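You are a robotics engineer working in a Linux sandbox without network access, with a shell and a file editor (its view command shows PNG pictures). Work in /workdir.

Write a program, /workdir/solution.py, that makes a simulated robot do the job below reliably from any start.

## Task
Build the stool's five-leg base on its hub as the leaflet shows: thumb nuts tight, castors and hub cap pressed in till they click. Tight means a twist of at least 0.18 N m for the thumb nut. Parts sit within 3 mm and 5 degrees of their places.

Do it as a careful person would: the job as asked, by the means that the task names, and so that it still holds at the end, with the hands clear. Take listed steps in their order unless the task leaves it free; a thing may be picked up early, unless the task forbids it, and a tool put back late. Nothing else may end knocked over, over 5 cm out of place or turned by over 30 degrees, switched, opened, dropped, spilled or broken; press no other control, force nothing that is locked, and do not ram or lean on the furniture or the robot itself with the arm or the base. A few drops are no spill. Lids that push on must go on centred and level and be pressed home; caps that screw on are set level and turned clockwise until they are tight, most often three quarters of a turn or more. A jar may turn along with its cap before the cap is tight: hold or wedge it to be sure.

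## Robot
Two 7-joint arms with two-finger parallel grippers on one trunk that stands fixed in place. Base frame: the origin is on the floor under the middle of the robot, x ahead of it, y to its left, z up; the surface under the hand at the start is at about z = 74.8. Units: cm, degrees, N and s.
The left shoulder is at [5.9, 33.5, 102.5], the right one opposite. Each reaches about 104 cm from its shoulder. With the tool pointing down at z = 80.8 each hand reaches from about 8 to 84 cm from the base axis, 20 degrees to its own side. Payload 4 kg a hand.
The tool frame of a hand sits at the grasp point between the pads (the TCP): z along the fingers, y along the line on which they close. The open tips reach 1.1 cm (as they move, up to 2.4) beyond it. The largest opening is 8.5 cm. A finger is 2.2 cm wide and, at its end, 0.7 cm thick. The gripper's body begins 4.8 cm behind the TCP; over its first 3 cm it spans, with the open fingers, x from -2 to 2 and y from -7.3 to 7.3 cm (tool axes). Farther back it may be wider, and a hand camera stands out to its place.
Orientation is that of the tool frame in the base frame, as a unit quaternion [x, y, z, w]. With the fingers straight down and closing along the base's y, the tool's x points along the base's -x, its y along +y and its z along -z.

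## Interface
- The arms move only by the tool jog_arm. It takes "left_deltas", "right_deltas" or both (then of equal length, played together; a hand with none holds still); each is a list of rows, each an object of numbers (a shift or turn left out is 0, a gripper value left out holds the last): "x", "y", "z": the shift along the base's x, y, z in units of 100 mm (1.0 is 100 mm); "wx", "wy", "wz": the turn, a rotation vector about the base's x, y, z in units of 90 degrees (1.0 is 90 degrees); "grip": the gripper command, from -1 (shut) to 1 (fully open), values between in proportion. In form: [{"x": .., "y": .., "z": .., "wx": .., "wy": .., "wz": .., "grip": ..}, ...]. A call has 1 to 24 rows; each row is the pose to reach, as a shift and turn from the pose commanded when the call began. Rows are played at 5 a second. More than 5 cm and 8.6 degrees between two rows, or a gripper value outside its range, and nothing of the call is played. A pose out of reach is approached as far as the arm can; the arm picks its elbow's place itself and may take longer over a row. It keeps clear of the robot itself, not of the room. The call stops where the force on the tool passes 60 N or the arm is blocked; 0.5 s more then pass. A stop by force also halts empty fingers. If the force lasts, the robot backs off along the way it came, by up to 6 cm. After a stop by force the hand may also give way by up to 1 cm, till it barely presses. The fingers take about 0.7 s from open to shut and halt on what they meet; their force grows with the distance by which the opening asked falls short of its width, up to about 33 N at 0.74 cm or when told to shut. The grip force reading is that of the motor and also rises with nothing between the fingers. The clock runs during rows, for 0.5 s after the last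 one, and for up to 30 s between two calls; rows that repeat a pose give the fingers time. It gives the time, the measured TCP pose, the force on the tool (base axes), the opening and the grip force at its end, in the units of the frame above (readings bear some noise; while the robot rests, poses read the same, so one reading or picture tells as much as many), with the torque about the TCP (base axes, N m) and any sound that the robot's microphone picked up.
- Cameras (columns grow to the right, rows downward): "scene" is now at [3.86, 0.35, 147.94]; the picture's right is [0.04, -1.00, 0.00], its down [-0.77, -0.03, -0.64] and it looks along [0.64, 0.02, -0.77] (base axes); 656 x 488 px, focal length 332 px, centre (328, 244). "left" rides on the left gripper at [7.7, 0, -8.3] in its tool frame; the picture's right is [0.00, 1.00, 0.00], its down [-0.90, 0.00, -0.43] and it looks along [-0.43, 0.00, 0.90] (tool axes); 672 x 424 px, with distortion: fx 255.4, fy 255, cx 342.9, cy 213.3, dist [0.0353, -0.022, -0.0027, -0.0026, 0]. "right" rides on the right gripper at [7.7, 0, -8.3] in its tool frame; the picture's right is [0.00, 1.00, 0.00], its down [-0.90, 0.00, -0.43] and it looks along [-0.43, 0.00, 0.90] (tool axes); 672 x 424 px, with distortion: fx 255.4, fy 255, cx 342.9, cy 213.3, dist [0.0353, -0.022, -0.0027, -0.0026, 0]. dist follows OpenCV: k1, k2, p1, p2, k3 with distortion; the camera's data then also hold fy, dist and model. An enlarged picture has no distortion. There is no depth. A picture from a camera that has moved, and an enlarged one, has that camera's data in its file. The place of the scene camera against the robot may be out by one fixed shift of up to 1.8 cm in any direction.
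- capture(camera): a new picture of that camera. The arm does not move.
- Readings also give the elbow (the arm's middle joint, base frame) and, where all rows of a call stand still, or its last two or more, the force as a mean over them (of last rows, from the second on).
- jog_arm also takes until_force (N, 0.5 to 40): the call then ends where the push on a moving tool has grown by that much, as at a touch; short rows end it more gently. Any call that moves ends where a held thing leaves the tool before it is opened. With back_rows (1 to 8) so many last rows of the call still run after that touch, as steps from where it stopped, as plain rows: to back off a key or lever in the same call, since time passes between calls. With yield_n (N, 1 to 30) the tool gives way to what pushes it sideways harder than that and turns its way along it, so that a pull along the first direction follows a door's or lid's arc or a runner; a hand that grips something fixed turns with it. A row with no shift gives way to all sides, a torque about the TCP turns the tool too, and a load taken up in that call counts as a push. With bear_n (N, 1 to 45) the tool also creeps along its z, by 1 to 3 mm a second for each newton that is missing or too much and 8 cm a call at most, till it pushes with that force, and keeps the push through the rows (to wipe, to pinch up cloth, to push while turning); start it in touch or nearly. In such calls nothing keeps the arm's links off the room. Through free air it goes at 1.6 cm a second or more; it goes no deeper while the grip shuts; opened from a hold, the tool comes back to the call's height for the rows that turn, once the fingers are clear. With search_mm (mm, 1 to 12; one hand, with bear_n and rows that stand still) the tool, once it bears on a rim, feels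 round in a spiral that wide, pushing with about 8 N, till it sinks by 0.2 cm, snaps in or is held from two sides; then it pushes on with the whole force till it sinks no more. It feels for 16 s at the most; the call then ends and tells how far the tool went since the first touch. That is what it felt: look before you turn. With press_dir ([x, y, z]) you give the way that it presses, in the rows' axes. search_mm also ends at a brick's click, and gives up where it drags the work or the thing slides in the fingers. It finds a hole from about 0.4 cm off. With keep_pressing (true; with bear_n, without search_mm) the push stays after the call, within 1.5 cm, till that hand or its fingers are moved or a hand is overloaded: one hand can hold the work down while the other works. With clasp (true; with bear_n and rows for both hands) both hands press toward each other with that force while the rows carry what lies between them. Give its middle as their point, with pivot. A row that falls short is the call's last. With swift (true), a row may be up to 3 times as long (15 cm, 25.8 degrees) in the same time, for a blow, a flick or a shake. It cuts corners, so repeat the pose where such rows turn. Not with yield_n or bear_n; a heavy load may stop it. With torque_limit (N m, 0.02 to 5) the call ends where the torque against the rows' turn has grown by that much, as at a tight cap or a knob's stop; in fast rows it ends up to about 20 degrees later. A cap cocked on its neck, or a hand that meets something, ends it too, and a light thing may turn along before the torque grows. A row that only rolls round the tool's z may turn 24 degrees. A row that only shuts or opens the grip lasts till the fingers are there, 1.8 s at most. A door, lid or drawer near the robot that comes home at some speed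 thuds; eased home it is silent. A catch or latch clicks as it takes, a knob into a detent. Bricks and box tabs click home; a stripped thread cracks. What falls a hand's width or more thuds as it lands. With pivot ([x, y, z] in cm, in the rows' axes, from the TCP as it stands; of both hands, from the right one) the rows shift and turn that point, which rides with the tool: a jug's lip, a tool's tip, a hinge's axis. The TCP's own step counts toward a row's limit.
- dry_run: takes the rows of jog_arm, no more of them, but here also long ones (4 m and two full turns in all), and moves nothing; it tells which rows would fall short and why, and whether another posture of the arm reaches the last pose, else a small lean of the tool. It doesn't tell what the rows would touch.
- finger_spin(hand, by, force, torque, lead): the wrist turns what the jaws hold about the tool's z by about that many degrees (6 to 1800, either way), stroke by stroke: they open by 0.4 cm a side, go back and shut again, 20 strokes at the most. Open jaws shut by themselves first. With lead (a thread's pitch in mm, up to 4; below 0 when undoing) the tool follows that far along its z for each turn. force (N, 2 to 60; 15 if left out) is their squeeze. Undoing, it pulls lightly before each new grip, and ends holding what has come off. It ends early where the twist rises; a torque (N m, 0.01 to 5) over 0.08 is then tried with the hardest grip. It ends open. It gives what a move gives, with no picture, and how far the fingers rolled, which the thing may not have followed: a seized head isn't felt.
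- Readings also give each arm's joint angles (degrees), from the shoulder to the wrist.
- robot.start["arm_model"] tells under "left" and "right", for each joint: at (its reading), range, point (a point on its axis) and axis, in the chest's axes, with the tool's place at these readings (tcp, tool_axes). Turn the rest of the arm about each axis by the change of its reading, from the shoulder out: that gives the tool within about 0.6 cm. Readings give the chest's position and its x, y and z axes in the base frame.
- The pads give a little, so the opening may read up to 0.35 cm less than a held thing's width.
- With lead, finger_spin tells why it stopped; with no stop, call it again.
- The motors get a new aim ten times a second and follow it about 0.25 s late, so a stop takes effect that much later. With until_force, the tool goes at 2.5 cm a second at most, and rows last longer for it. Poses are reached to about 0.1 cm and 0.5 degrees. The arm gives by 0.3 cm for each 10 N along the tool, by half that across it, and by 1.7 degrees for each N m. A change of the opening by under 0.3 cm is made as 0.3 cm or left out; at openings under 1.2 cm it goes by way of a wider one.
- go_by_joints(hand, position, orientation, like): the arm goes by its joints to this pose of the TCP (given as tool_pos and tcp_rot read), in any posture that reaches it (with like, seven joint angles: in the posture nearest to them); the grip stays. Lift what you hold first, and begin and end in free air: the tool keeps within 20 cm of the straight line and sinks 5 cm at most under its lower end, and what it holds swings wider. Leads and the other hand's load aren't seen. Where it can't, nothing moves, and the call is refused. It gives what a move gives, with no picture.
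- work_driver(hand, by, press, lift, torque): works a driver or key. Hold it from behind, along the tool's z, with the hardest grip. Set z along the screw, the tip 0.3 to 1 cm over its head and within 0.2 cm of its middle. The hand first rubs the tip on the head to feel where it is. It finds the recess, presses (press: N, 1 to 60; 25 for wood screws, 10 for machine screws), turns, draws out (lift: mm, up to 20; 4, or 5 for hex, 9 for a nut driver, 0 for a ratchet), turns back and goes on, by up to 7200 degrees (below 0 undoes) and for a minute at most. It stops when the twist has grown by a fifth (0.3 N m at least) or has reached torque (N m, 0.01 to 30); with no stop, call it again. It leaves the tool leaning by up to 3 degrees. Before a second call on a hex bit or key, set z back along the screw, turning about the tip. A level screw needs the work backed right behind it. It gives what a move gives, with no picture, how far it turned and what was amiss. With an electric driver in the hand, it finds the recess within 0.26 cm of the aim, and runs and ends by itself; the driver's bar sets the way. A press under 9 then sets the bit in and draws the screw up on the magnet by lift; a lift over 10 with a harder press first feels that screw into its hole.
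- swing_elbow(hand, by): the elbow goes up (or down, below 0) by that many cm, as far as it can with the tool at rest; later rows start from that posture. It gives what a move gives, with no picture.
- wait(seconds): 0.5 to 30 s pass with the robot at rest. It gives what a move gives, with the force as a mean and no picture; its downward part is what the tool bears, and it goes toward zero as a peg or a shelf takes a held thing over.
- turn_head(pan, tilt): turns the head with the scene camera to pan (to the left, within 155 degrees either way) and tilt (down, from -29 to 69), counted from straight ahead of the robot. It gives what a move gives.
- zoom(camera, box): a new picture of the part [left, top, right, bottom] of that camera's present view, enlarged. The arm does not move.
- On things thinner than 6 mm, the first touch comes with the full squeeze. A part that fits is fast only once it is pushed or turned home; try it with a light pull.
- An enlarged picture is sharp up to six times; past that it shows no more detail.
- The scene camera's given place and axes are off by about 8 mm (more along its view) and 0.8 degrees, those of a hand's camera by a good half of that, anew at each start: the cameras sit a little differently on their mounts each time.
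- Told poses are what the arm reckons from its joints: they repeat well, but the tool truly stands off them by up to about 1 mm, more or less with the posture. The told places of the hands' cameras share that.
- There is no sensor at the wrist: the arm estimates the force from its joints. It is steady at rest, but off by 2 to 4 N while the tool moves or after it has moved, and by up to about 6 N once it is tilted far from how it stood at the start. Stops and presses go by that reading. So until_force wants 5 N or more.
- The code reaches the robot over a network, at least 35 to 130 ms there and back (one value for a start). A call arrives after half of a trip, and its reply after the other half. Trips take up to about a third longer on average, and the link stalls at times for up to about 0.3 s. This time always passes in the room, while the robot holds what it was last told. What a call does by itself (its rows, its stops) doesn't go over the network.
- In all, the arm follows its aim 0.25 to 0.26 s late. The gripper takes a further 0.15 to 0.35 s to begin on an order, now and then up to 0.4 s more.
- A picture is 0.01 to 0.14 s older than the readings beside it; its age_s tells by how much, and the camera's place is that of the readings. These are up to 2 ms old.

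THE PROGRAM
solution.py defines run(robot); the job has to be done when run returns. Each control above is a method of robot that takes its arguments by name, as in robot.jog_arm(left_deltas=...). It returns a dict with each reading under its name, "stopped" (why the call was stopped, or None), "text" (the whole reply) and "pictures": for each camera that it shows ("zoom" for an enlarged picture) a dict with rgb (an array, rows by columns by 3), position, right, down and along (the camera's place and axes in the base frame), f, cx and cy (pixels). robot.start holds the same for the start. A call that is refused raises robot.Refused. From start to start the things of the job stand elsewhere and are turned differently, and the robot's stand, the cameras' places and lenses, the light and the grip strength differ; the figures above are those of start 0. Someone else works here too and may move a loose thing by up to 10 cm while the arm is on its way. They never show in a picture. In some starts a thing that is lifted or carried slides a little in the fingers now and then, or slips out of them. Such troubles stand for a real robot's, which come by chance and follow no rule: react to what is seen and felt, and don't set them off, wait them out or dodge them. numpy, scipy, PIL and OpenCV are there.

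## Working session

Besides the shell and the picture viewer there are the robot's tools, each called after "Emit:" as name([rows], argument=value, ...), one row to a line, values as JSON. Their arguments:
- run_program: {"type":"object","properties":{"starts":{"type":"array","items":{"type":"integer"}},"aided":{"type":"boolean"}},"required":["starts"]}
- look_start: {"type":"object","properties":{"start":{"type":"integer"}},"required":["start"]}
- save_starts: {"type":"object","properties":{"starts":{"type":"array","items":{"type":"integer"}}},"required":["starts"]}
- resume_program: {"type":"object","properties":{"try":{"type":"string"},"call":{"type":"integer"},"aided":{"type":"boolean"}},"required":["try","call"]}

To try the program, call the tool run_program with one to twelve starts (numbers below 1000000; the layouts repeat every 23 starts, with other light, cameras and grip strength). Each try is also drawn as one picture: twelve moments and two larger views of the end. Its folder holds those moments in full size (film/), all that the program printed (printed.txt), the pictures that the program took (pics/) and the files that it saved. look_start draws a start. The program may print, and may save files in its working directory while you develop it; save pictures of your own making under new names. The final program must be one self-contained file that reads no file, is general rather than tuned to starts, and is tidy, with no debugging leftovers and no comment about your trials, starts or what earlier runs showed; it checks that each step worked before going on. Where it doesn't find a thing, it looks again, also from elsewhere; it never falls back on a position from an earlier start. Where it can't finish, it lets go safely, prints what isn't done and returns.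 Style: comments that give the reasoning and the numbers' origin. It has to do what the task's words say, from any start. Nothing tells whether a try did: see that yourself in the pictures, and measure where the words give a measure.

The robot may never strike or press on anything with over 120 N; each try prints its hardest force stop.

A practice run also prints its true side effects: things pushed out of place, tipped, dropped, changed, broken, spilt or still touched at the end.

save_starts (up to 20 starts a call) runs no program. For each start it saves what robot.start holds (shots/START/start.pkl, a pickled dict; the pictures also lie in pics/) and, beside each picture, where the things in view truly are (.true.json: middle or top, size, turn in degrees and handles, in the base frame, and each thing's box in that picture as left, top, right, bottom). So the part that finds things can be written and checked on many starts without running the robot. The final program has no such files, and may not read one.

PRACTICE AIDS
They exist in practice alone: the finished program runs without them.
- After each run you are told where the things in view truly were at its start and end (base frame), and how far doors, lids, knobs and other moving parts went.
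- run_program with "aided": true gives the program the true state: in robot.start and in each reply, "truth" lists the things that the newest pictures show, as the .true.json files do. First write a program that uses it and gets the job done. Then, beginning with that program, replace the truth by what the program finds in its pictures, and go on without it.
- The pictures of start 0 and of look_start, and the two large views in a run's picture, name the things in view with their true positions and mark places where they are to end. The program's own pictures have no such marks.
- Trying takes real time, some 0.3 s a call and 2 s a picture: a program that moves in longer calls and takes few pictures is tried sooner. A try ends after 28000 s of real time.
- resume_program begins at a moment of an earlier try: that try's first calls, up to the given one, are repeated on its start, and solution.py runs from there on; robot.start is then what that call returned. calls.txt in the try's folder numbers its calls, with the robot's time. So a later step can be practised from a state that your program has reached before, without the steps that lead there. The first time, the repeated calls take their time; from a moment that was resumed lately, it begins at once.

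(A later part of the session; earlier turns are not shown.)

```bash
cd /workdir && cat dev/p40_scene.py
```

```text
# ----------------------------------------------------------------------------------------------
# The scene: what is known to be on the table, and finding what isn't yet
# ----------------------------------------------------------------------------------------------

SIDE = 29  # a template is this many cells wide
ROLLS = np.arange(0.0, 360, 10)  # templates are tried at these turns about the line of sight
SURE = 0.55  # a share of a thing's edges; a wrong pose can find up to about half of them in a picture
SHOWN = 0.35  # less will do to confirm a pose that is expected, since a quarter of any edges are found by chance


def frame_along(way):
    """A pose whose z points this way."""
    return swing(EZ, way)


def square(cells, size):
    """A square grid of points in the plane z = 0, with x growing along each row."""
    steps = (np.arange(cells) - (cells - 1) / 2) * size
    x, y = np.meshgrid(steps, steps)
    return np.stack([x, y, 0 * x], -1)


class Kind:
    """A sort of thing: its shape, how many there are, and which of its axes is up when it lies flat."""

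    def __init__(self, name, pieces, count, rests, round_=False, spacing=0.3):
        self.name, self.shape, self.count, self.round = name, Shape(pieces, spacing), count, round_
        self.rests = np.array(rests, float)
        self.paints = np.unique(self.shape.paints)
        self.cell = 2 * self.shape.radius / (SIDE - 1)

    def templates(self):
        """Frames that look at the shape from all round, and where each of them sees each paint."""
        if self.round:
            frames = turn(EY, np.arange(0.0, 181, 10))
        else:
            # A spiral spreads 160 ways evenly, about 16 degrees apart.
            k = np.arange(160) + 0.5
            frames = turn(EZ, 137.508 * k) @ turn(EY, np.degrees(np.arccos(1 - k / 80)))
        grid, far, seen = square(SIDE, self.cell).reshape(-1, 3), 40 * self.shape.radius, []
        for frame in frames[:, :3, :3]:
            face = self.shape.cast(self.shape.middle - far * frame[:, 2], (grid + far * EZ) @ frame.T)[1]
            seen.append((face >= 0) & (self.shape.paints[face] == self.paints[:, None]))
        return frames, np.array(seen, np.float32).reshape(len(frames), -1)

    def tilt(self, T):
        """How far a pose is from lying flat."""
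        return np.min([angle_between(T[..., 2, :3], rest) for rest in self.rests], 0)

    def levelled(self, T):
        """The nearest pose that lies flat."""
        rest = self.rests[np.argmax(self.rests @ T[2, :3])]
        centre = pose(carried(T, self.shape.middle))
        return centre @ swing(T[:3, :3] @ rest, EZ) @ inverse(centre) @ T


STAND = Kind("hub", stand_pieces(), 1, [EZ], spacing=0.5)
KIT = Kind("kit", kit_pieces(), 1, [EZ], spacing=0.7)
LEAFLET = Kind("leaflet", leaflet_pieces(), 1, [EZ], spacing=1)
LEG = Kind("leg", leg_pieces(), 5, [EZ, -EZ, EY, -EY])
RING = Kind("clamp ring", ring_pieces(), 1, [EZ, -EZ], round_=True)
NUT = Kind("thumb nut", nut_pieces(), 5, [EZ, -EZ], round_=True)
# A castor lies on a wheel's face, leans by its weight in a hole (2.5 degrees), or rests on its hood and its stem.
ON_ITS_HOOD = np.array([-0.735, 0, 0.678])
CASTOR = Kind("castor", castor_pieces(), 5, [EY, -EY, (-0.044, 0, 0.999), ON_ITS_HOOD])
CAP = Kind("hub cap", cap_pieces(), 1, [EZ, -EZ], round_=True)
FIXTURES = STAND, KIT, LEAFLET
PARTS = LEG, RING, NUT, CASTOR, CAP  # in the leaflet's order


class Thing:
    def __init__(self, kind, T):
        self.kind, self.pose = kind, T
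        self.fixed = kind in FIXTURES  # also true of a part once it is in its seat
        self.score = self.colour = self.edges = 0.0  # how well it explains the picture that it was found in
        self.trust = 0.0  # in its pose: the share of its edges that a hand's camera found, or half that of the head's
        self.seen_in = 0  # the number of the last picture that showed it there
        self.known = False  # whether its pose was found from several sides

    @property
    def likely(self):
        """Whether it explains the picture at all. Its colour counts up to 3, and its edges up to 1."""
        return self.score > 0 and self.colour > 0.2 and self.colour / 3 + self.edges > 0.6

    @property
    def centre(self):
        return carried(self.pose, self.kind.shape.middle)


class Heights:
    """A map of the top of everything. What lies under an overhang counts as filled."""

    CELL, CELLS = 0.2, 750  # enough for the table, however it is turned

    def __init__(self, scene, things):
        self.scene, self.things, self.table_height = scene, things, scene.table_height
        self.corner = scene.table.mean(0) - self.CELL * self.CELLS / 2
        self.top = np.full((self.CELLS, self.CELLS), scene.table_height, np.float32)
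        # The wall is right behind the table.
        axes = turn(EZ, scene.facing)[:2, :2]
        wall = np.array([(0, -300), (300, -300), (300, 300), (0, 300)]) + ((scene.table @ axes[:, 0]).max(), 0)
        cv2.fillConvexPoly(self.top, self.cell(wall @ axes.T).astype(np.int32), 200)
        quads = np.concatenate([carried(t.pose, t.kind.shape.quads[t.kind.shape.normals @ t.pose[2, :3] > 0.01])
                                for t in things] + [np.zeros((0, 4, 3))])
        # The upward faces are painted from the lowest to the highest, and then the rail's holes are sunk.
        heights, corners = quads[..., 2].max(1), np.round(16 * self.cell(quads)).astype(np.int32)
        for k in np.argsort(heights):
            cv2.fillConvexPoly(self.top, corners[k], float(heights[k]), shift=4)
        for kit in (thing for thing in things if thing.kind is KIT):
            for hole in (kit.pose @ RAIL_HOLES)[:, :3, 3]:
                cv2.circle(self.top, np.round(self.cell(hole)).astype(int).tolist(), 3, hole[2] - STEM_LENGTH, -1)
        self.grown = {0: self.top}

    def loose(self):
        """The same map without the fixed things."""
        return Heights(self.scene, [thing for thing in self.things if not thing.fixed])

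    def cell(self, points):
        return (points[..., :2] - self.corner) / self.CELL

    def rise(self, points, margin=0):
        """How far the points lie under the map, with everything grown sideways by the margin (or shrunk)."""
        if margin not in self.grown:
            size = 2 * round(abs(margin) / self.CELL) + 1
            disc = cv2.getStructuringElement(cv2.MORPH_ELLIPSE, (size, size))
            self.grown[margin] = (cv2.dilate if margin > 0 else cv2.erode)(self.top, disc)
        x, y = np.moveaxis((self.cell(points) + 0.5).astype(int), -1, 0)
        return self.grown[margin][y.clip(0, self.CELLS - 1), x.clip(0, self.CELLS - 1)] - points[..., 2]


class Scene:
    def __init__(self, bearing):
        self.bearing = bearing  # the heading from the robot to the work
        # The task's figure for the height, and the area in reach, serve till the table has been seen.
        self.table_height = 74.5
        self.table = np.array([(30, -55), (85, -55), (85, 55), (30, 55)]) @ turn(EZ, bearing)[:2, :2].T
        self.things = []
        self.ground = Heights(self, [])  # what loose things can lie on

    @property
    def facing(self):
        """The heading from the table's front edge to its back."""
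        return self.bearing + wrapped(heading(self.table[1] - self.table[0]) - self.bearing, 90)

    @property
    def middle(self):
        return np.array([*self.table.mean(0), self.table_height])

    @property
    def stand(self):
        return self.all(STAND)[0]

    @property
    def hub(self):
        """The middle of the hub's disc."""
        return self.stand.pose[:3, 3]

    def all(self, kind):
        return [thing for thing in self.things if thing.kind is kind]

    def loose(self, kind=None):
        return [thing for thing in self.things if not thing.fixed and kind in (None, thing.kind)]

    def within_table(self, points):
        """How far points lie inside the table's edge."""
        along = unit(np.roll(self.table, -1, 0) - self.table)
        inward = np.column_stack([-along[:, 1], along[:, 0]])
        return np.min(points[..., :2] @ inward.T - np.sum(self.table * inward, 1), -1)

    def sight(self, picture, points, without=None):
        """What should show toward these points: its distance, as a share of theirs, and its paint."""
        eye = picture.eye
        rays = points - eye
        depth = (self.table_height - eye[2]) / np.minimum(rays[:, 2], -1e-6)
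        paint = np.where(self.within_table(eye + depth[:, None] * rays) > 0.3, TABLE, ROOM)
        ways = unit(rays)
        bodies = [(thing.kind.shape, thing.pose) for thing in self.things if thing is not without]
        for shape, T in bodies + ([picture.gripper] if picture.gripper else []):
            to_middle = carried(T, shape.middle) - eye
            tangent = to_middle @ to_middle - shape.radius ** 2
            near = np.flatnonzero(ways @ to_middle > (np.sqrt(tangent) if tangent > 0 else -np.inf))
            if len(near):
                far, face = shape.cast(carried(inverse(T), eye), rays[near] @ T[:3, :3])
                first = far < depth[near]
                depth[near[first]], paint[near[first]] = far[first], shape.paints[face[first]]
        return depth, paint

    def gains(self, picture, grid):
        """Toward a grid of points: how much better each paint explains the colour than the known things do."""
        colours, focal = picture.colours(grid)
        depth, paint = (a.reshape(focal.shape) for a in self.sight(picture, grid.reshape(-1, 3)))
        like = likeness(colours)
        # A paint that should show in the next cell will do too, as nothing is known quite exactly.
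        expected = ndimage.maximum_filter(paint[..., None] == np.arange(ROOM + 1), (3, 3, 1))
        gain = like - np.where(expected, like, -9).max(-1, keepdims=True)
        gain[(focal == 0) | expected[..., PAPER:].any(-1)] = 0
        return gain, depth

    def find_table(self, picture):
        """The table's edge is the smallest rectangle round the largest patch of its colour."""
        grid = carried(turn(EZ, self.bearing), square(400, 0.5) + (60, 0, self.table_height))
        colours, focal = picture.colours(grid)
        green = ndimage.binary_opening((likeness(colours)[..., TABLE] > -0.3) & (focal > 0), iterations=2)
        patches, count = ndimage.label(green)
        sizes = np.bincount(patches.ravel(), minlength=count + 2)[1:]
        large = np.isin(patches, 1 + np.flatnonzero(sizes > 0.1 * sizes.max()))
        if large.any():
            self.table = cv2.boxPoints(cv2.minAreaRect(grid[large][:, :2].astype(np.float32))).astype(float)

    def guesses(self, picture, kind, seed):
        """Poses near the seed that this kind's templates suggest, the best first, and their gains."""
        frames, templates = kind.templates
        # First the templates are shifted widely by every other cell, and then cell by cell round the best place.
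        for stride, span in ((2, 6), (1, 2)):
            # The grid is square to the line of sight, but laid level, which takes the perspective out of flat things.
            view = pose(seed) @ frame_along(unit(seed - picture.eye))
            size = 2 * int(0.71 * SIDE + 1.42 * stride * span) + 1  # wide enough to be turned by 45 degrees
            grid = carried(view, square(size, kind.cell))
            grid -= (grid[..., 2:] - seed[2]) * view[:3, 2] / view[2, 2]
            gain = np.ascontiguousarray(self.gains(picture, grid)[0][..., kind.paints])
            side, scores = SIDE + 2 * stride * span, []
            for roll in turn(EZ, ROLLS)[:, :2, :2]:
                warp = np.column_stack([roll, (size - 1) / 2 - roll.sum(1) * (side - 1) / 2])
                rolled = cv2.warpAffine(gain, warp, (side, side), flags=cv2.INTER_LINEAR | cv2.WARP_INVERSE_MAP)
                windows = np.lib.stride_tricks.sliding_window_view(np.atleast_3d(rolled), (SIDE, SIDE), (0, 1))
                scores.append(windows[::stride, ::stride].reshape(-1, templates.shape[1]) @ templates.T)
            scores = np.array(scores) * kind.cell ** 2
            scores, place = scores.max(1), scores.argmax(1)
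            rolls, shifts = (view @ turn(EZ, ROLLS))[:, None], square(2 * span + 1, stride * kind.cell)
            middles = (rolls[..., :3, :3] @ shifts.reshape(-1, 3, 1)[place])[..., 0]
            middles += seed - middles[..., 2:] * view[:3, 2] / view[2, 2]
            poses = rolls @ inverse(frames)
            poses[..., :3, 3] = middles - poses[..., :3, :3] @ kind.shape.middle
            if kind in FIXTURES:
                # Fixtures stand upright and face the worker's side of the table.
                askew = np.abs(wrapped(heading(poses[..., :3, 0]) - self.facing))
                scores[(kind.tilt(poses) > 13) | (askew > 40)] = -np.inf
            order = np.argsort(-scores, None)
            seed = middles.reshape(-1, 3)[order[0]]
        return poses.reshape(-1, 4, 4)[order], scores.ravel()[order]

    def rested(self, picture, kind, T, shrink=0.6):
        """The pose moved along the line of sight till its lowest points rest on the table or on something fixed."""
        way = carried(T, kind.shape.middle) - picture.eye
        points = carried(T, kind.shape.edge_points)
        points = points[points[:, 2] < points[:, 2].min() + 0.3]
        moves = (self.table_height - points[:, 2].min() + np.arange(0, 10, 0.05))[:, None] * way / way[2]
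        if kind in FIXTURES:
            return pose(moves[0]) @ T
        # The map is shrunk, so that a thing that lies against a side isn't lifted onto it; but the ring's
        # bars on the kit are only 1 cm wide, and mustn't vanish.
        shrink = min(shrink, 0.2) if kind is RING else shrink
        clear = self.ground.rise(points[::2] + moves[:, None], -shrink).max(1) < 0.03
        return pose(moves[np.argmax(clear)]) @ T

    def appraise(self, picture, kind, T):
        """A thing at this pose, with a score for how well it explains the picture."""
        thing, eye = Thing(kind, T), picture.eye
        thing.seen_in = picture.number
        grid = carried(pose(thing.centre) @ frame_along(unit(thing.centre - eye)), square(43, kind.cell / 1.4))
        gain, known = self.gains(picture, grid)
        depth, face = kind.shape.cast(carried(inverse(T), eye), (grid.reshape(-1, 3) - eye) @ T[:3, :3])
        gain = gain.reshape(len(face), -1)[np.arange(len(face)), kind.shape.paints[face]]
        gain = gain[depth < known.ravel() + 1 / np.linalg.norm(thing.centre - eye)]
        shown, length = edge_evidence(self, picture, thing, T)
        thing.colour, thing.edges = gain.sum() / max(1, np.sum(face >= 0)), shown / length
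        thing.trust = thing.edges if picture.gripper else thing.edges / 2
        # Sizes count as at the table's distance, or else a pose would gain just by being farther away.
        scale = (eye[2] - self.table_height) / (eye[2] - thing.centre[2])
        # A quarter of any edges meet some edge of the picture by chance.
        thing.score = gain.sum() * (scale * kind.cell / 1.4) ** 2 + 2 * scale * (shown - 0.25 * length)
        return thing

    def settle(self, picture, kind, T, flat):
        """The thing that comes of fitting a pose to the picture, lying flat or any way up."""
        wide = max(0.45, 2.2 * kind.cell)  # a template's guess is good to about two of its cells
        thing = Thing(kind, T)
        view, turns = frame_along(unit(thing.centre - picture.eye)), (0, 0, 10) if flat else 12
        spread = leeway((wide, wide, 0), turns) if kind in FIXTURES else leeway((wide, wide, 0.7), turns, view)
        T = fit(self, [picture], thing, T, spread, (wide, wide, 0.7 * wide, 0.45 * wide), count=200)
        if kind is RING:
            T = T @ turn(EZ, ring_turn(picture, T))
        T = fit(self, [picture], thing, T, spread, (0.3 * wide, 0.2, 0.12), count=250)
        # One picture tells the distance only by the size; the surface under the thing tells it better.
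        options = [self.rested(picture, kind, T, shrink) for shrink in (0.6, 0)]
        on_surface = min(options, key=lambda option: abs(option[2, 3] - T[2, 3]))
        supported = abs(on_surface[2, 3] - T[2, 3]) < 0.02 * np.linalg.norm(thing.centre - picture.eye)
        thing = self.appraise(picture, kind, on_surface if supported else T)
        # Most things lie flat on something fixed, so any other pose has to be clearly better.
        thing.score *= (1 if flat else 0.93) * (1 if supported else 0.93)
        if kind is CASTOR and self.would_topple(thing.pose):
            thing.score, thing.edges, thing.trust = 0.6 * np.array([thing.score, thing.edges, thing.trust])
        return thing

    def would_topple(self, T):
        """A castor hardly stands unless its stem is in a hole. From above it looks the same when turned right round."""
        holes = [hole for kit in self.all(KIT) for hole in kit.pose @ RAIL_HOLES]
        holes += [leg.pose @ shift(LEG_LENGTH) for leg in self.all(LEG)]
        stem = carried(T, STEM_MIDDLE)
        return angle_between(T[:3, 2], EZ) < 40 and all(np.linalg.norm(stem[:2] - hole[:2, 3]) > 1 for hole in holes)

    def best_match(self, picture, seed, kinds):
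        """The thing of one of these kinds that best explains what shows at the seed, or None."""
        guesses = {kind: self.guesses(picture, kind, seed) for kind in kinds}
        top = max(scores[0] for _, scores in guesses.values())
        best = None
        for flat, (kind, (poses, scores)) in itertools.product((True, False), guesses.items()):
            if not flat and (kind in FIXTURES or (best and best.edges > 0.75)):
                continue
            # The few best guesses that differ clearly are fitted. A leg has the most ways of lying flat.
            left = poses[(scores > max((0.5 if flat else 0.75) * top, 1)) & (kind.tilt(poses) < (16 if flat else 180))]
            for _ in range(6 if kind is LEG and flat else 4):
                if len(left):
                    guess = self.rested(picture, kind, kind.levelled(left[0]) if flat else left[0])
                    best = best_of([best, self.settle(picture, kind, guess, flat)])
                    left = left[turned_apart(kind, left, left[0]) > (12 if kind in FIXTURES else 30)]
        return best

    def identify(self, picture, seed, kinds):
        """The best match at the seed, or None if that is a mere patch of a part's colour without its edges."""
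        thing = self.best_match(picture, seed, kinds)
        if thing is None or thing.fixed:
            return thing
        if thing.edges < 0.4:
            # The seed may have been on the part's rim: try again from its middle, at the seed's height.
            way = thing.centre - picture.eye
            seed = thing.centre + way * (seed - thing.centre)[2] / way[2]
            thing = best_of([thing, self.best_match(picture, seed, [thing.kind])])
        return thing if thing.edges > 0.1 else None

    def search(self, picture, kinds, centre, radius):
        """Adds the things of these kinds that show within the radius and that aren't known yet."""
        size, widest = (0.4, 4) if kinds is PARTS else (1.0, 20)
        grid = square(2 * int(radius / size), size) + (*centre[:2], self.table_height + 2)
        untried = (self.within_table(grid) > -3) & picture.sees_from_above(grid)
        gain, misses = None, 0
        while misses < 10 and self.missing(kinds):
            missing = self.missing(kinds)
            if gain is None:
                gain = self.gains(picture, grid)[0].clip(0)
            # The seed is the strongest patch, of about a thing's size, of a paint that nothing known explains.
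            blurs = [min(kind.shape.radius, widest) / 4 / size for kind in missing]
            strength = [ndimage.gaussian_filter(gain[..., k.paints].max(-1), blur) for k, blur in zip(missing, blurs)]
            strongest = np.max(strength, 0) * untried
            at = np.unravel_index(np.argmax(strongest), untried.shape)
            if strongest[at] < 0.9:
                return
            untried &= np.linalg.norm(grid - grid[at], axis=-1) >= 4 * size
            fitting = [kind for kind, patches in zip(missing, strength) if patches[at] > 0.5 * strongest[at]]
            thing = self.identify(picture, grid[at], fitting)
            if thing:
                self.things.append(thing)
                gain = None
            else:
                misses += 1

    def in_view(self, picture, thing):
        """The share of a thing that the picture would show."""
        points = carried(thing.pose, thing.kind.shape.corners)
        return np.mean((picture.colours(points)[1] > 0) & (self.sight(picture, points, thing)[0] > 0.97))

    def fit_to_all(self, pictures, kind, T, reaches):
        """The thing that comes of fitting a pose to several pictures together."""
        thing = Thing(kind, fit(self, pictures, Thing(kind, T), T, leeway(1, 15), reaches, count=200))
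        each = [self.appraise(picture, kind, thing.pose) for picture in pictures]
        thing.score, thing.trust = np.mean([(one.score, one.trust) for one in each], 0)
        return thing

    def cross_check(self, pictures, thing):
        """Gives a loose thing the pose that best explains pictures from several sides."""
        def best_fit(poses, reaches):
            return max((self.fit_to_all(pictures, thing.kind, T, reaches) for T in poses), key=lambda one: one.score)

        self.things.remove(thing)
        readings = [thing] + [self.identify(picture, thing.centre, [thing.kind]) for picture in pictures]
        best = best_fit([one.pose for one in readings if one], (1.5, 1, 0.6, 0.3, 0.15))
        if thing.kind is CASTOR:
            # Its wheels look the same however it is turned about its axle, so every such turn is tried.
            turns = turn(EZ, [[0.0], [180]]) @ turn(EY, np.arange(0.0, 360, 30))
            best = best_fit(best.pose @ turns.reshape(-1, 4, 4), (1, 0.6, 0.3, 0.15))
        best = best_fit([best.pose], (0.3, 0.2, 0.12))
        best.known = best.trust > 0.4
        self.things.append(best)

    def still_there(self, picture, thing):
        """Whether the picture agrees with a pose that is well known. A hand's camera may correct it a little."""
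        T = fit(self, [picture], thing, thing.pose, leeway(0.15, 0.5), (0.5, 0.3, 0.15))
        agrees = edge_share(self, picture, thing, T) > 0.4
        if agrees and picture.gripper:
            thing.pose = T
        return agrees

    def reconsider(self, picture, thing):
        """Fits a loose thing anew, or forgets it if the picture shows that it isn't there."""
        def away(other):
            return np.linalg.norm(other.centre - thing.centre)

        thing.known = thing.known and self.still_there(picture, thing)
        if thing.known:
            return
        self.things.remove(thing)
        kind = thing.kind
        fits = [self.settle(picture, kind, kind.levelled(thing.pose), True)] if kind.tilt(thing.pose) < 8 else []
        if not fits or fits[0].edges < 0.8:
            fits.append(self.settle(picture, kind, thing.pose, False))
        # Against the room, or against things of its own colour, only the edges can tell that it is still there.
        same = best_of(fits) or next((other for other in fits if other.edges > 0.65), None)
        agrees = same and away(same) < 0.8 and turned_apart(kind, same.pose, thing.pose) < 12
        # Some sides of a part tell little about its pose, and such a view doesn't overrule a better one at once.
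        if agrees and thing.trust >= SURE:
            same.score *= 1.3
        best = same if same and same.edges > 0.7 else best_of([same, self.identify(picture, thing.centre, [kind])])
        vacant = self.appraise(picture, kind, thing.pose).colour < 0.8
        if best and (best.trust >= min(SURE, thing.trust) or (vacant and away(best) > 2.5)):
            thing = best
        elif agrees:
            thing.seen_in = picture.number
        elif best or not vacant:
            thing.trust *= 0.7
        else:
            return
        self.things.append(thing)

    def refresh(self, picture, centre, radius):
        """Brings what is known of the loose things within the radius up to date."""
        self.ground = Heights(self, [thing for thing in self.things if thing.fixed])
        for thing in sorted(self.loose(), key=lambda thing: np.linalg.norm(thing.centre - picture.eye)):
            near = np.linalg.norm((thing.centre - centre)[:2]) < radius
            if near and picture.sees_from_above(thing.centre) and self.in_view(picture, thing) > 0.55:
                self.reconsider(picture, thing)
        # The task says that somebody may move a thing by up to 10 cm.
        self.search(picture, PARTS, centre, radius + 10)

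    def missing(self, kinds):
        """Those of the kinds of which fewer are known than the leaflet lists."""
        return [kind for kind in kinds if len(self.all(kind)) < kind.count]


def best_of(things):
    return max((thing for thing in things if thing and thing.likely), key=lambda thing: thing.score, default=None)


def turned_apart(kind, poses, T):
    """By how many degrees poses of a kind differ from T in a way that matters."""
    if kind.round:
        return angle_between(poses[..., :3, 2], T[:3, 2])
    return np.linalg.norm(step_of(inverse(T) @ poses)[..., 3:], axis=-1)


def ring_turn(picture, T):
    """By how much the ring has to be turned for its holes to lie where the plate shows five spots."""
    radii = np.array([(STUD_CIRCLE + step, 0, RING_PLATE) for step in (-0.7, 0, 0.7)])
    colours, focal = picture.colours(carried(T @ turn(EZ, np.arange(360.0)), radii))
    spots = np.min([np.abs(colours[:, 1] - colours[:, k]).sum(1) for k in (0, 2)], 0) * (focal > 0).all(1)
    return np.argmax(ndimage.uniform_filter1d(np.sqrt(spots).reshape(5, 72).sum(0), 7, mode="wrap"))
```

```bash
cd /workdir && cat dev/p60_planner.py
```

```text
# ----------------------------------------------------------------------------------------------
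# Planning: which part to take, with which hand and grip, and where to put it. Costs only rank
# the choices; they are set by judgement, on a scale where a hand that leans by 40 degrees costs 1.
# ----------------------------------------------------------------------------------------------

Grips = collections.namedtuple("Grips", "holds picks widths costs")
Spot = collections.namedtuple("Spot", "pose base")  # base: the fixed thing that takes the part there, or None
Move = collections.namedtuple("Move", "cost thing arm hold pick width spare spot")

ALL_ROUND = np.arange(0.0, 360, 15)


def grips(centre, closing, approach, width, bites, pitches=(0,), cost=0.0, askew=0, aside=0):
    """Grips that close along one line through a part: the tool's pose in the part's frame, holding and picking.

    A bite is how far the fingertips reach past that line; the first is the best. The tool is pitched about
    the line, and the pads may stand aside of it. Askew, the tool is also rolled when it picks; the closing
    pads then turn the part toward square, till friction holds it at about 12 degrees.
    """
    frame = pose(centre, np.column_stack([np.cross(closing, approach), closing, approach]))
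    for (rank, bite), pitch, flip in itertools.product(enumerate(bites), pitches, (0, 180)):
        at, back = frame @ turn(EY, pitch), shift(aside, 0, bite - fingertip(width)) @ turn(EZ, flip)
        hold, pick = at @ turn(EX, [np.clip(askew, -12, 12), askew]) @ back
        yield hold, pick, width, cost + 0.4 * rank


def is_clear_of(kind, hold, width):
    """Whether nothing of a part but what they grip is in the fingers' way, with 0.15 cm to spare."""
    x, y, z = carried(inverse(hold), kind.shape.edge_points).T
    return np.abs(y[(np.abs(x) < 1.25) & (z < fingertip(width) + 0.15)]).max() < width / 2 + 0.1


def leg_grips():
    """Across the tapering sides, best between the stud's hole and the leg's balance."""
    for x, cost in ((4.5, 0.0), (6.3, 0.15), (8.2, 0.4), (3.2, 0.5), (10.0, 0.8)):
        width = 3.2 - 0.09 * max(0, x - 2.7)
        yield from grips((x, 0, 1.2), EY, -EZ, width, (0.7, 0.35, 0), (0, 15, -15, 30, -30, 45, -45), cost)
        # These are for legs that lie almost out of reach, on their backs or on their sides.
        for askew in (12, -12, 22, -22):
            price = cost + 2 + abs(askew) / 12
            yield from grips((x, 0, 1.2), EY, -EZ, width, (0.1, -0.3), (0, 15, -15, 30, -30), price, askew)
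        yield from grips((x, 0, 1.2), EY, EZ, width, (0, 0.6), (0, 20, -20), cost)
        for side in (EY, -EY):
            yield from grips((x, 0, 1.2), EZ, side, LEG_HEIGHT, (-0.2, 0.6), (0, 20, -20), cost)


def ring_grips():
    """By the outside of the collar, with the fingertips just over the plate."""
    for closing in turn(EZ, np.arange(0.0, 180, 12))[:, :3, 0]:
        yield from grips((0, 0, 0.8), closing, -EZ, 5.72, (0.33,))
        yield from grips((0, 0, 0.8), closing, -EZ, 5.72, (0.15,), (10, -10), 1.5)


def from_all_round(options):
    """Grips on a round part are given from its +x side, and serve to pick it from any side."""
    return ((hold, spin @ pick, *rest) for hold, pick, *rest in options for spin in turn(EZ, ALL_ROUND))


def rim_grips(height, width, bites, low_height):
    """Across the widest part of a nut or the cap.

    When it lies upside down, only the pads' corners can get at it from the side; low_height is for those.
    """
    yield from grips((0, 0, height), EY, -EZ, width, bites, ALL_ROUND[:13])
    yield from grips((0, 0, low_height), EY, EZ, width, (0.25,), (-30, -45, -60), 0.5, aside=-0.75)


def nut_grips():
    # By the knob. The fingertips have to stay over the hub's tube when the nut is home.
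    yield from rim_grips(1.85, 2.6, (0.53, 0.25), 1.7)
    # With the pads a little aside, when it stands against something.
    yield from grips((0, 0, 1.85), EY, -EZ, 2.6, (0.53,), (0, 15, -15), 1.5, aside=0.55)
    # By the sleeve, when it is upside down.
    by_sleeve = grips((0, 0, 0.5), EY, EZ, 1.36, (0.5, 0.2, -0.1), (0, -15, -30, -45, -60), 0.5)
    yield from (grip for grip in by_sleeve if is_clear_of(NUT, grip[0], 1.36))
    # From end to end, or with the pads' edges, when it lies on its side in a tight place.
    yield from grips((0, 0, 1.2), EZ, -EX, 2.4, (0.4,), (0, 15, -15), 2)
    for aside in (0.9, -0.9):
        yield from grips((0, 0, 1.85), EY, -EX, 2.6, (0.4,), (0, 20, -20, -40), 2, aside=aside)


def castor_grips():
    # Across the wheels' faces: the grip for pressing it in.
    yield from grips((-0.3, 0, 0), EY, -EZ, 4.4, (1.2, 0.6), ALL_ROUND)
    # From the neck to the end of the hood: pitched by 45 degrees, this stands a lying castor up.
    yield from grips((-0.12, 0, -0.45), EX, -EZ, 4.8, (1.3, 0.7), ALL_ROUND, 0.2)
    # From the hood to the tread, to get a lying castor out of a tight place.
    # Near the stem only the upper wheel will do.
    for side, angle in itertools.product((EY, -EY), ALL_ROUND[:12]):
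        closing = turn(EY, -angle)[:3, 0]
        # The hood's radius is 2.3 cm and the tread's 2.0; each end of the hood is 6 degrees short of a half circle.
        far = max(2.0, round(2.3 * np.cos(np.radians(min(angle, 180 - angle) + 6)), 2))
        middle, width = (far - 2.3) / 2 * closing - 1.3 * side, 2.3 + far
        # With a pad on an end of the hood, the stem has a long lever to turn the castor in the fingers.
        cost = 1.0 if far == 2.0 else 2.0
        options = grips(middle, closing, side, width, (1.6, 0.7, 0.35, 0), (0, 15, -15, 30, -30), cost)
        yield from (grip for grip in options if is_clear_of(CASTOR, grip[0], width))


def cap_grips():
    return rim_grips(1.3, 4.7, (0.3, 0, -0.3), 1.15)


GRIPS = {kind: Grips(*map(np.array, zip(*family)))
         for kind, family in ((LEG, leg_grips()), (RING, ring_grips()), (NUT, from_all_round(nut_grips())),
                              (CASTOR, castor_grips()), (CAP, from_all_round(cap_grips())))}
# How much wider than the part the fingers open, their margin to the sides, and the cost of having no more room.
FITS = ((2.0, 0.6, 0.0), (1.3, 0.4, 0.7), (0.8, 0.2, 1.8), (0.6, 0, 4.0))
LETTING_GO = 0.9  # the fingers open by this much to let go: more than the pads' give, yet little beside a neighbour
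STEEPEST = 66  # beyond this lean the gripper's body comes too near the table
# A part is turned over in stages, and only let go where it lies still, so that it doesn't roll away.
# These are the directions in the part that are up at each stage, the last stage first.
STAGES = {LEG: [[EZ]], RING: [[EZ]], NUT: [[EZ], [EX]], CAP: [[EZ], [EX]], CASTOR: [[EY, -EY], [ON_ITS_HOOD, EX]]}
# The rarer ways of lying still: a nut on its rim, or on its rim and its sleeve; the cap on its rim; a castor
# on its neck, or on its treads with its neck or its hood as a prop.
ODD_RESTS = {NUT: [EX, (0.906, 0, 0.423)], CAP: [EX], CASTOR: [EX, (0.79, 0, -0.613), (-0.83, 0, -0.558)]}


def spun(kind, spots):
    """The spots with every turn about the part's axis that makes no difference to it."""
    turns = FIFTHS if kind is RING else turn(EZ, ALL_ROUND) if kind.round else [np.eye(4)]
    return [Spot(spot.pose @ T, spot.base) for spot in spots for T in turns]


def nearest_rest(thing):
    """The direction in a thing that is up when it lies still much as it lies now."""
    up, rests = thing.pose[2, :3], np.array([*thing.kind.rests, *ODD_RESTS.get(thing.kind, [])])
    return rests[np.argmax(rests @ ((np.hypot(*up[:2]), 0, up[2]) if thing.kind.round else up))]


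def is_seat(spot):
    """Whether a spot is a part's place in the finished base."""
    return spot.base is not None and spot.base.kind is not KIT


def distance_to_segments(points, starts, ends):
    """How far points are from the nearest of these lines, as seen from above."""
    points, starts, spans = points[..., None, :2], starts[:, :2], (ends - starts)[:, :2]
    share = np.clip(np.sum((points - starts) * spans, -1) / np.sum(spans * spans, -1), 0, 1)
    return np.linalg.norm(points - starts - share[..., None] * spans, axis=-1).min(-1)


class Planner:
    def __init__(self, scene, arms):
        self.scene, self.arms = scene, arms
        self.shunned = []  # the arms and tool poses with which something has failed
        self.visited = []  # where parts were set down since one was last seated

    def heights(self, *without):
        return Heights(self.scene, [thing for thing in self.scene.things if thing not in without])

    def seats(self, kind):
        """The places for this kind of part in the finished base that are still empty."""
        stand = self.scene.stand
        studs = stand.pose @ FIFTHS @ shift(STUD_CIRCLE)
        if kind is CASTOR:
            # The leaflet shows the wheels trailing outward. Before the legs are in, their seats stand for them.
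            legs = [leg for leg in self.scene.all(LEG) if leg.fixed]
            legs = legs if len(legs) == LEG.count else [Thing(LEG, T) for T in studs]
            trailing = shift(LEG_LENGTH + STEM_OFFSET, 0, LEG_HEIGHT + STEM_COLLAR)
            spots = [Spot(leg.pose @ trailing, leg) for leg in legs]
        else:
            poses = {LEG: studs,
                     RING: [stand.pose @ shift(z=LEG_HEIGHT)],
                     NUT: studs @ shift(z=LEG_HEIGHT + RING_PLATE),
                     CAP: [stand.pose @ shift(z=TUBE_TOP - CAP_PLUG)]}[kind]
            spots = [Spot(T, stand) for T in poses]
        seated = [thing.pose[:3, 3] for thing in self.scene.all(kind) if thing.fixed]
        return [spot for spot in spots if all(np.linalg.norm(at - spot.pose[:3, 3]) > 2.5 for at in seated)]

    def seat_of(self, thing):
        """The empty seat that a loose part is at, or None."""
        seats = spun(thing.kind, self.seats(thing.kind))
        return next((seat for seat in seats if are_near(seat.pose, thing.pose, 1.2, 20)), None)

    def holes(self):
        """The poses of a castor that stands in the kit's rail."""
        return [Spot(kit.pose @ hole @ turn(EZ, yaw) @ shift(STEM_OFFSET, 0, STEM_COLLAR), kit)
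                for kit in self.scene.all(KIT) for hole in RAIL_HOLES for yaw in ALL_ROUND]

    def hole_of(self, thing):
        """The spot in the rail that a thing stands in, or None."""
        if thing.kind is not CASTOR or angle_between(thing.pose[:3, 2], EZ) > 18:
            return None
        collar = carried(thing.pose, (-STEM_OFFSET, 0, -STEM_COLLAR))
        for kit in self.scene.all(KIT):
            if np.linalg.norm((kit.pose @ RAIL_HOLES)[:, :3, 3] - collar, axis=1).min() < 1:
                return Spot(thing.pose, kit)
        return None

    def in_the_way(self, kind, points, margin=0):
        """Whether a part at these points would be hemmed in by the finished base, or by castors in the rail."""
        stand = self.scene.stand.pose
        tips = carried(stand @ FIFTHS, (STUD_CIRCLE + LEG_LENGTH + STEM_OFFSET, 0, 0))
        # Half a leg or the rail, half a castor, and an open finger come to about 6 cm.
        # A castor can be gripped only from a few sides, so it needs room for the gripper's body as well.
        room = (10 if kind is CASTOR else 6.5) + margin
        near = distance_to_segments(points, np.tile(stand[:3, 3], (5, 1)), tips) < room
        for kit in self.scene.all(KIT):
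            holes = (kit.pose @ RAIL_HOLES)[:, :3, 3]
            near = near | (distance_to_segments(points, holes[:1], holes[-1:]) < 5.5 + margin)
        return near

    def is_clutter(self, thing):
        """Whether a loose part should be cleared away before more is built. The ring is taken from above."""
        stowed = self.hole_of(thing) or self.seat_of(thing)
        return thing.kind is not RING and self.in_the_way(thing.kind, thing.centre) and not stowed

    def clearings(self, thing, heights):
        """Level, free places for a thing, spread out, and those nearest to the hub first."""
        radius = thing.kind.shape.radius
        points = square(56, 2.5).reshape(-1, 3) + self.scene.middle * (1, 1, 0)
        # An upright hand reaches 72 cm from its shoulder; what lies farther out is hard to take again.
        near = np.min([np.linalg.norm((points - arm.shoulder)[:, :2], axis=1) for arm in self.arms], 0) < 74
        free = (self.scene.within_table(points) > radius + 3) & ~self.in_the_way(thing.kind, points, 1)
        points = points[near & free]
        flat, room = round(radius, 1), round(radius + 2.5, 1)
        points[:, 2] = heights.rise(points, flat)
        # The table and the kit's board will do. The board's pins are low enough for the fingers to stay over them.
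        level = (heights.rise(points, -flat) > -0.05) & (points[:, 2] < heights.table_height + 1)
        points = points[level & (heights.rise(points, room) < 0.9)]
        hub = self.scene.hub
        chosen = []
        for point in sorted(points, key=lambda p: np.linalg.norm(p - hub) + 0.5 * np.linalg.norm(p - thing.centre)):
            if all(np.linalg.norm(point - other) > 7 for other in chosen):
                chosen.append(point)
        return chosen

    def lying(self, kind, ups, places, lift=0):
        """Spots for a part to lie at these places, turned any way, with one of these directions in it pointing up."""
        spots = []
        for attitude in (swing(up, EZ) for up in ups):
            middle, low = carried(attitude, kind.shape.middle), carried(attitude, kind.shape.corners)[:, 2].min()
            base = turn(EZ, np.arange(0.0, 360, 30)) @ shift(-middle[0], -middle[1], lift - low) @ attitude
            spots += [Spot(T, None) for place in places for T in pose(place) @ base]
        return spots

    def effort(self, arm, T, room=1.0):
        """The cost of working at tool poses T, with the hand also backing off along its fingers, and rising."""
        cost = np.where(lean_of(T) < STEEPEST, (lean_of(T) / 40) ** 2, np.inf)
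        for poses, weight in ((T, 1.0), (T @ shift(z=-HOVER * room), 0.3), (shift(z=6 * room) @ T, 0.3)):
            possible = np.isfinite(cost)
            cost[possible] += weight * arm.strain(poses[possible])
        # What has failed once is tried again only for want of better, and not after the third time.
        failures = sum(are_near(T, failed, 3, 20) for owner, failed in self.shunned if owner is arm)
        return cost + np.where(failures < 3, 4 * failures, np.inf)

    def picks(self, arm, kind, T, heights):
        """The numbers of the grips by which an arm can take a part at T, their costs, and the spare openings."""
        family = GRIPS[kind]
        at = T @ family.picks
        # A camera that hangs low sees the part from the side, which tells its place badly.
        cost = family.costs + self.effort(arm, at) + 0.8 * np.maximum(0, -at[:, 2, 0])
        spare = np.zeros(len(cost))
        for width in np.unique(family.widths):
            left = np.flatnonzero(np.isfinite(cost) & (family.widths == width))
            for extra, margin, price in FITS:
                if len(left):
                    clear = headroom_from_hover(heights, at[left], width, width + extra, margin) > 0.12
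                    cost[left[clear]] += price
                    spare[left[clear]] = extra
                    left = left[~clear]
        index = np.flatnonzero(spare)
        return index, cost[index], spare[index]

    def deliveries(self, arm, kind, index, spots):
        """The cost of setting a part down, for each of these grips and each spot."""
        family = GRIPS[kind]
        poses = np.array([spot.pose for spot in spots]) @ family.holds[index, None]
        lean = lean_of(poses)
        # In a seat, a nut is turned about the tool's axis, and a push fit wants a straight push.
        seating = np.where(lean > {NUT: 1, CAP: 1, CASTOR: 32}.get(kind, STEEPEST), np.inf, lean / 30)
        if kind is NUT:
            # Nor can it be turned in a grip that is off its axis.
            seating[np.linalg.norm(family.holds[index, :2, 3], axis=1) > 0.01] = np.inf
        if kind is CASTOR:
            # It is pressed in by its wheels, and best with the camera on the side of its stem.
            seating += np.where(family.widths[index] == 4.4, 0.8 * (family.holds[index, 0, 0] > 0), np.inf)[:, None]
        seats = np.array([is_seat(spot) for spot in spots])
        cost, effort = np.where(seats, seating, 0), np.full(lean.shape, np.inf)
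        effort[np.isfinite(cost)] = self.effort(arm, poses[np.isfinite(cost)])
        # A seat can't be chosen, so at the edge of the reach less room for backing off has to do.
        far = seats & np.isfinite(cost) & np.isinf(effort)
        effort[far] = 3 + self.effort(arm, poses[far], 0.35)
        return cost + effort

    def crowding(self, spots, heights):
        """The cost of putting a part where it hems in another or will be hemmed in, or where one was put in vain."""
        def nearness(centres):
            distances = np.linalg.norm((places[:, None] - np.reshape(centres, (-1, 3)))[..., :2], axis=-1)
            return np.maximum(0, 8 - distances).sum(1)  # two castors with an open finger between them need 8 cm

        places = np.array([spot.pose[:3, 3] for spot in spots])
        others = [thing for thing in heights.loose.things if thing.kind is not RING]
        lying = [thing.centre for thing in others if not self.hole_of(thing)]
        to_come = [seat.pose[:3, 3] for seat in self.seats(CASTOR)]
        # What is seated stays for good, so that weighs more.
        return np.where([is_seat(spot) for spot in spots], 3 * nearness([thing.centre for thing in others]),
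                        0.8 * nearness(lying + self.visited + to_come))

    def moves(self, thing, spots, heights, now=True):
        """The ways to take a thing to one of the spots in one go, the cheapest first.

        If that isn't for now, what stands at the spots is left out of account.
        """
        kind, family = thing.kind, GRIPS[thing.kind]
        body = kind.shape.edge_points[::4]
        if now and spots:
            # A part may touch what is fixed at its spot, but nothing loose.
            rises = heights.loose.rise(carried(np.array([spot.pose for spot in spots]), body), 0.4).max(1)
            spots = [spot for spot, rise in zip(spots, rises) if rise < 0 or not spot.base]
        if not spots:
            return
        covered = heights.loose.rise(carried(thing.pose, body), -0.2).max() > 0.5
        distance = np.linalg.norm(np.array([spot.pose[:3, 3] for spot in spots]) - thing.centre, axis=1)
        spot_costs = 0.01 * distance + now * self.crowding(spots, heights)
        options = []
        for arm in self.arms:
            index, cost, spare = self.picks(arm, kind, thing.pose, heights)
            # A part that lies under another comes later, and changing hands takes time.
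            cost += 3 * covered + 0.8 * arm.is_at(arm.parking, 1, 5)
            # Keep to a plan that the hand is already poised for.
            cost -= 1.5 * is_poised(arm, thing.pose @ family.picks[index])
            total = cost[:, None] + self.deliveries(arm, kind, index, spots) + spot_costs
            # Where there are many spots, the few best grips for each will do.
            best = np.argsort(total, 0)[:3 + 1000 // len(spots)]
            options += [(total[g, s], arm, index[g], spare[g], spots[s])
                        for (_, s), g in np.ndenumerate(best) if np.isfinite(total[g, s])]
        for cost, arm, grip, spare, spot in sorted(options, key=lambda option: option[0]):
            hold, width = family.holds[grip], family.widths[grip]
            if not now or room_to_let_go(heights, spot.pose @ hold, width):
                yield Move(cost, thing, arm, hold, thing.pose @ family.picks[grip], width, spare, spot)

    def direct(self, thing, spots, *without):
        """The cheapest way to take a thing to one of the spots in one go, supposing some others gone, or None."""
        return next(self.moves(thing, spots, self.heights(thing, *without)), None)

    def by_way_of(self, thing, stops, spots, now):
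        """The move to one of the stops that is best when the move on to one of the spots is counted too."""
        heights, best, tried = self.heights(thing), None, set()
        for move in self.moves(thing, stops, heights):
            if best and (len(tried) >= 25 or move.cost > best.cost):
                break
            # However a round thing is turned at a stop, it goes on from there in the same way.
            stop = move.spot.pose[:3, 3 if thing.kind.round else slice(4)].round(2).tobytes()
            if stop not in tried:
                tried.add(stop)
                onward = next(self.moves(Thing(thing.kind, move.spot.pose), spots, heights, now), None)
                if onward:
                    best = cheapest([best, move._replace(cost=move.cost + onward.cost)])
        return best

    def stage(self, thing, now, away_from=()):
        """A move that brings a thing nearer to being seated: to the rail, to a free place, or more upright."""
        def is_away(place):
            return all(np.linalg.norm((place - other.centre)[:2]) > 8 for other in away_from)

        kind, spots = thing.kind, spun(thing.kind, self.seats(thing.kind))
        if kind is CASTOR:
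            holes = self.holes()
            move = self.by_way_of(thing, [hole for hole in holes if is_away(hole.pose[:3, 3])], spots, now)
            if move:
                return move
            spots = holes
        places = list(filter(is_away, self.clearings(thing, self.heights(thing))))
        # If it can't be turned at all where it is, it first goes to a more open place as it lies.
        as_it_lies = [nearest_rest(thing)]
        for count, ups in enumerate(STAGES[kind] + [as_it_lies], kind is CASTOR):
            if kind is LEG and ups is as_it_lies:
                return self.tip_over(thing, places)
            for some in (places[:14], places[14:]):
                move = self.by_way_of(thing, self.lying(kind, ups, some), spots, now)
                if move:
                    return move._replace(cost=move.cost + 3 * count)
            spots = spots + self.lying(kind, ups, places[::3])
        return None

    def tip_over(self, leg, places):
        """A leg can't be rolled by a quarter turn in the fingers, so it is let go past its balance and tips on."""
        tilt = angle_between(leg.pose[:3, 2], EZ)
        # Its section of 3.2 by 2.4 cm balances at 53 degrees from flat. The lower finger needs room under it.
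        for angle, lift in ((30, 0), (42, 0.2), (118, 0.8)):
            ups = carried(turn(EX, np.array([angle, -angle])), EZ)
            move = tilt > angle + 15 and self.direct(leg, self.lying(LEG, ups, places, lift))
            if move:
                return move._replace(cost=move.cost + 8)
        return None

    def refuge(self, move):
        """The best free spot for the part of a move that has failed, held as it is now, or None."""
        arm, thing, heights = move.arm, move.thing, self.heights(move.thing)
        ups = [up for stage in STAGES[thing.kind] for up in stage]
        spots = self.lying(thing.kind, ups, self.clearings(thing, heights)[:14])
        if not spots:
            return None
        poses = np.array([spot.pose for spot in spots]) @ arm.hold
        cost = self.effort(arm, poses) + self.crowding(spots, heights)
        return next((spots[k] for k in np.argsort(cost)
                     if np.isfinite(cost[k]) and room_to_let_go(heights, poses[k], move.width)), None)

    def unblock(self, things, spots):
        """A move that takes away a loose thing which keeps one of the things from being taken, or from its spot."""
        for thing in things:
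            places = np.array([thing.centre] + [spot.pose[:3, 3] for spot in spots])
            distance = {other: np.linalg.norm(places - other.centre, axis=1).min()
                        for other in self.scene.loose() if other is not thing}
            for other in sorted((other for other in distance if distance[other] < 15), key=distance.get)[:3]:
                if (spots and self.direct(thing, spots, other)) or self.hems_in(other, thing):
                    move = self.stage(other, False, (other, thing))
                    if move:
                        return move
        return None

    def hems_in(self, other, thing):
        """Whether there are far more ways to take a thing once the other is gone."""
        counts = [sum(len(self.picks(arm, thing.kind, thing.pose, heights)[0]) for arm in self.arms)
                  for heights in (self.heights(thing), self.heights(thing, other))]
        return counts[1] > 2 * counts[0]

    def next_move(self, kind):
        """The next move toward seating one more part of this kind, or None if there is none."""
        # Things are cleared away while the legs don't yet hem them in; the small ones first, before the rail fills.
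        later = PARTS[PARTS.index(kind) + 1:] + (CASTOR,)  # a seated castor would hem in a loose one too
        clutter = [thing for thing in self.scene.loose() if thing.kind in later and self.is_clutter(thing)]
        things, spots = self.scene.loose(kind), spun(kind, self.seats(kind))
        return (cheapest(self.stage(thing, False) for thing in clutter if thing.kind is not CASTOR)
                or cheapest(self.stage(thing, False) for thing in clutter if thing.kind is CASTOR)
                or cheapest(self.direct(thing, spots) for thing in things)
                or cheapest(self.stage(thing, True) for thing in things)
                or self.unblock(clutter, []) or self.unblock(things, spots))


def cheapest(moves):
    return min(filter(None, moves), key=lambda move: move.cost, default=None)


def is_poised(arm, picks):
    """Whether the hand hovers before these poses, near enough to go straight to them."""
    return are_near(picks @ shift(z=-HOVER), arm.tool, 2.5, 18)


def room_to_let_go(heights, T, width):
    """Whether the fingers can open at tool pose T, and back off from there."""
    return headroom_from_hover(heights, T, width, width + LETTING_GO, 0.2) > 0
```

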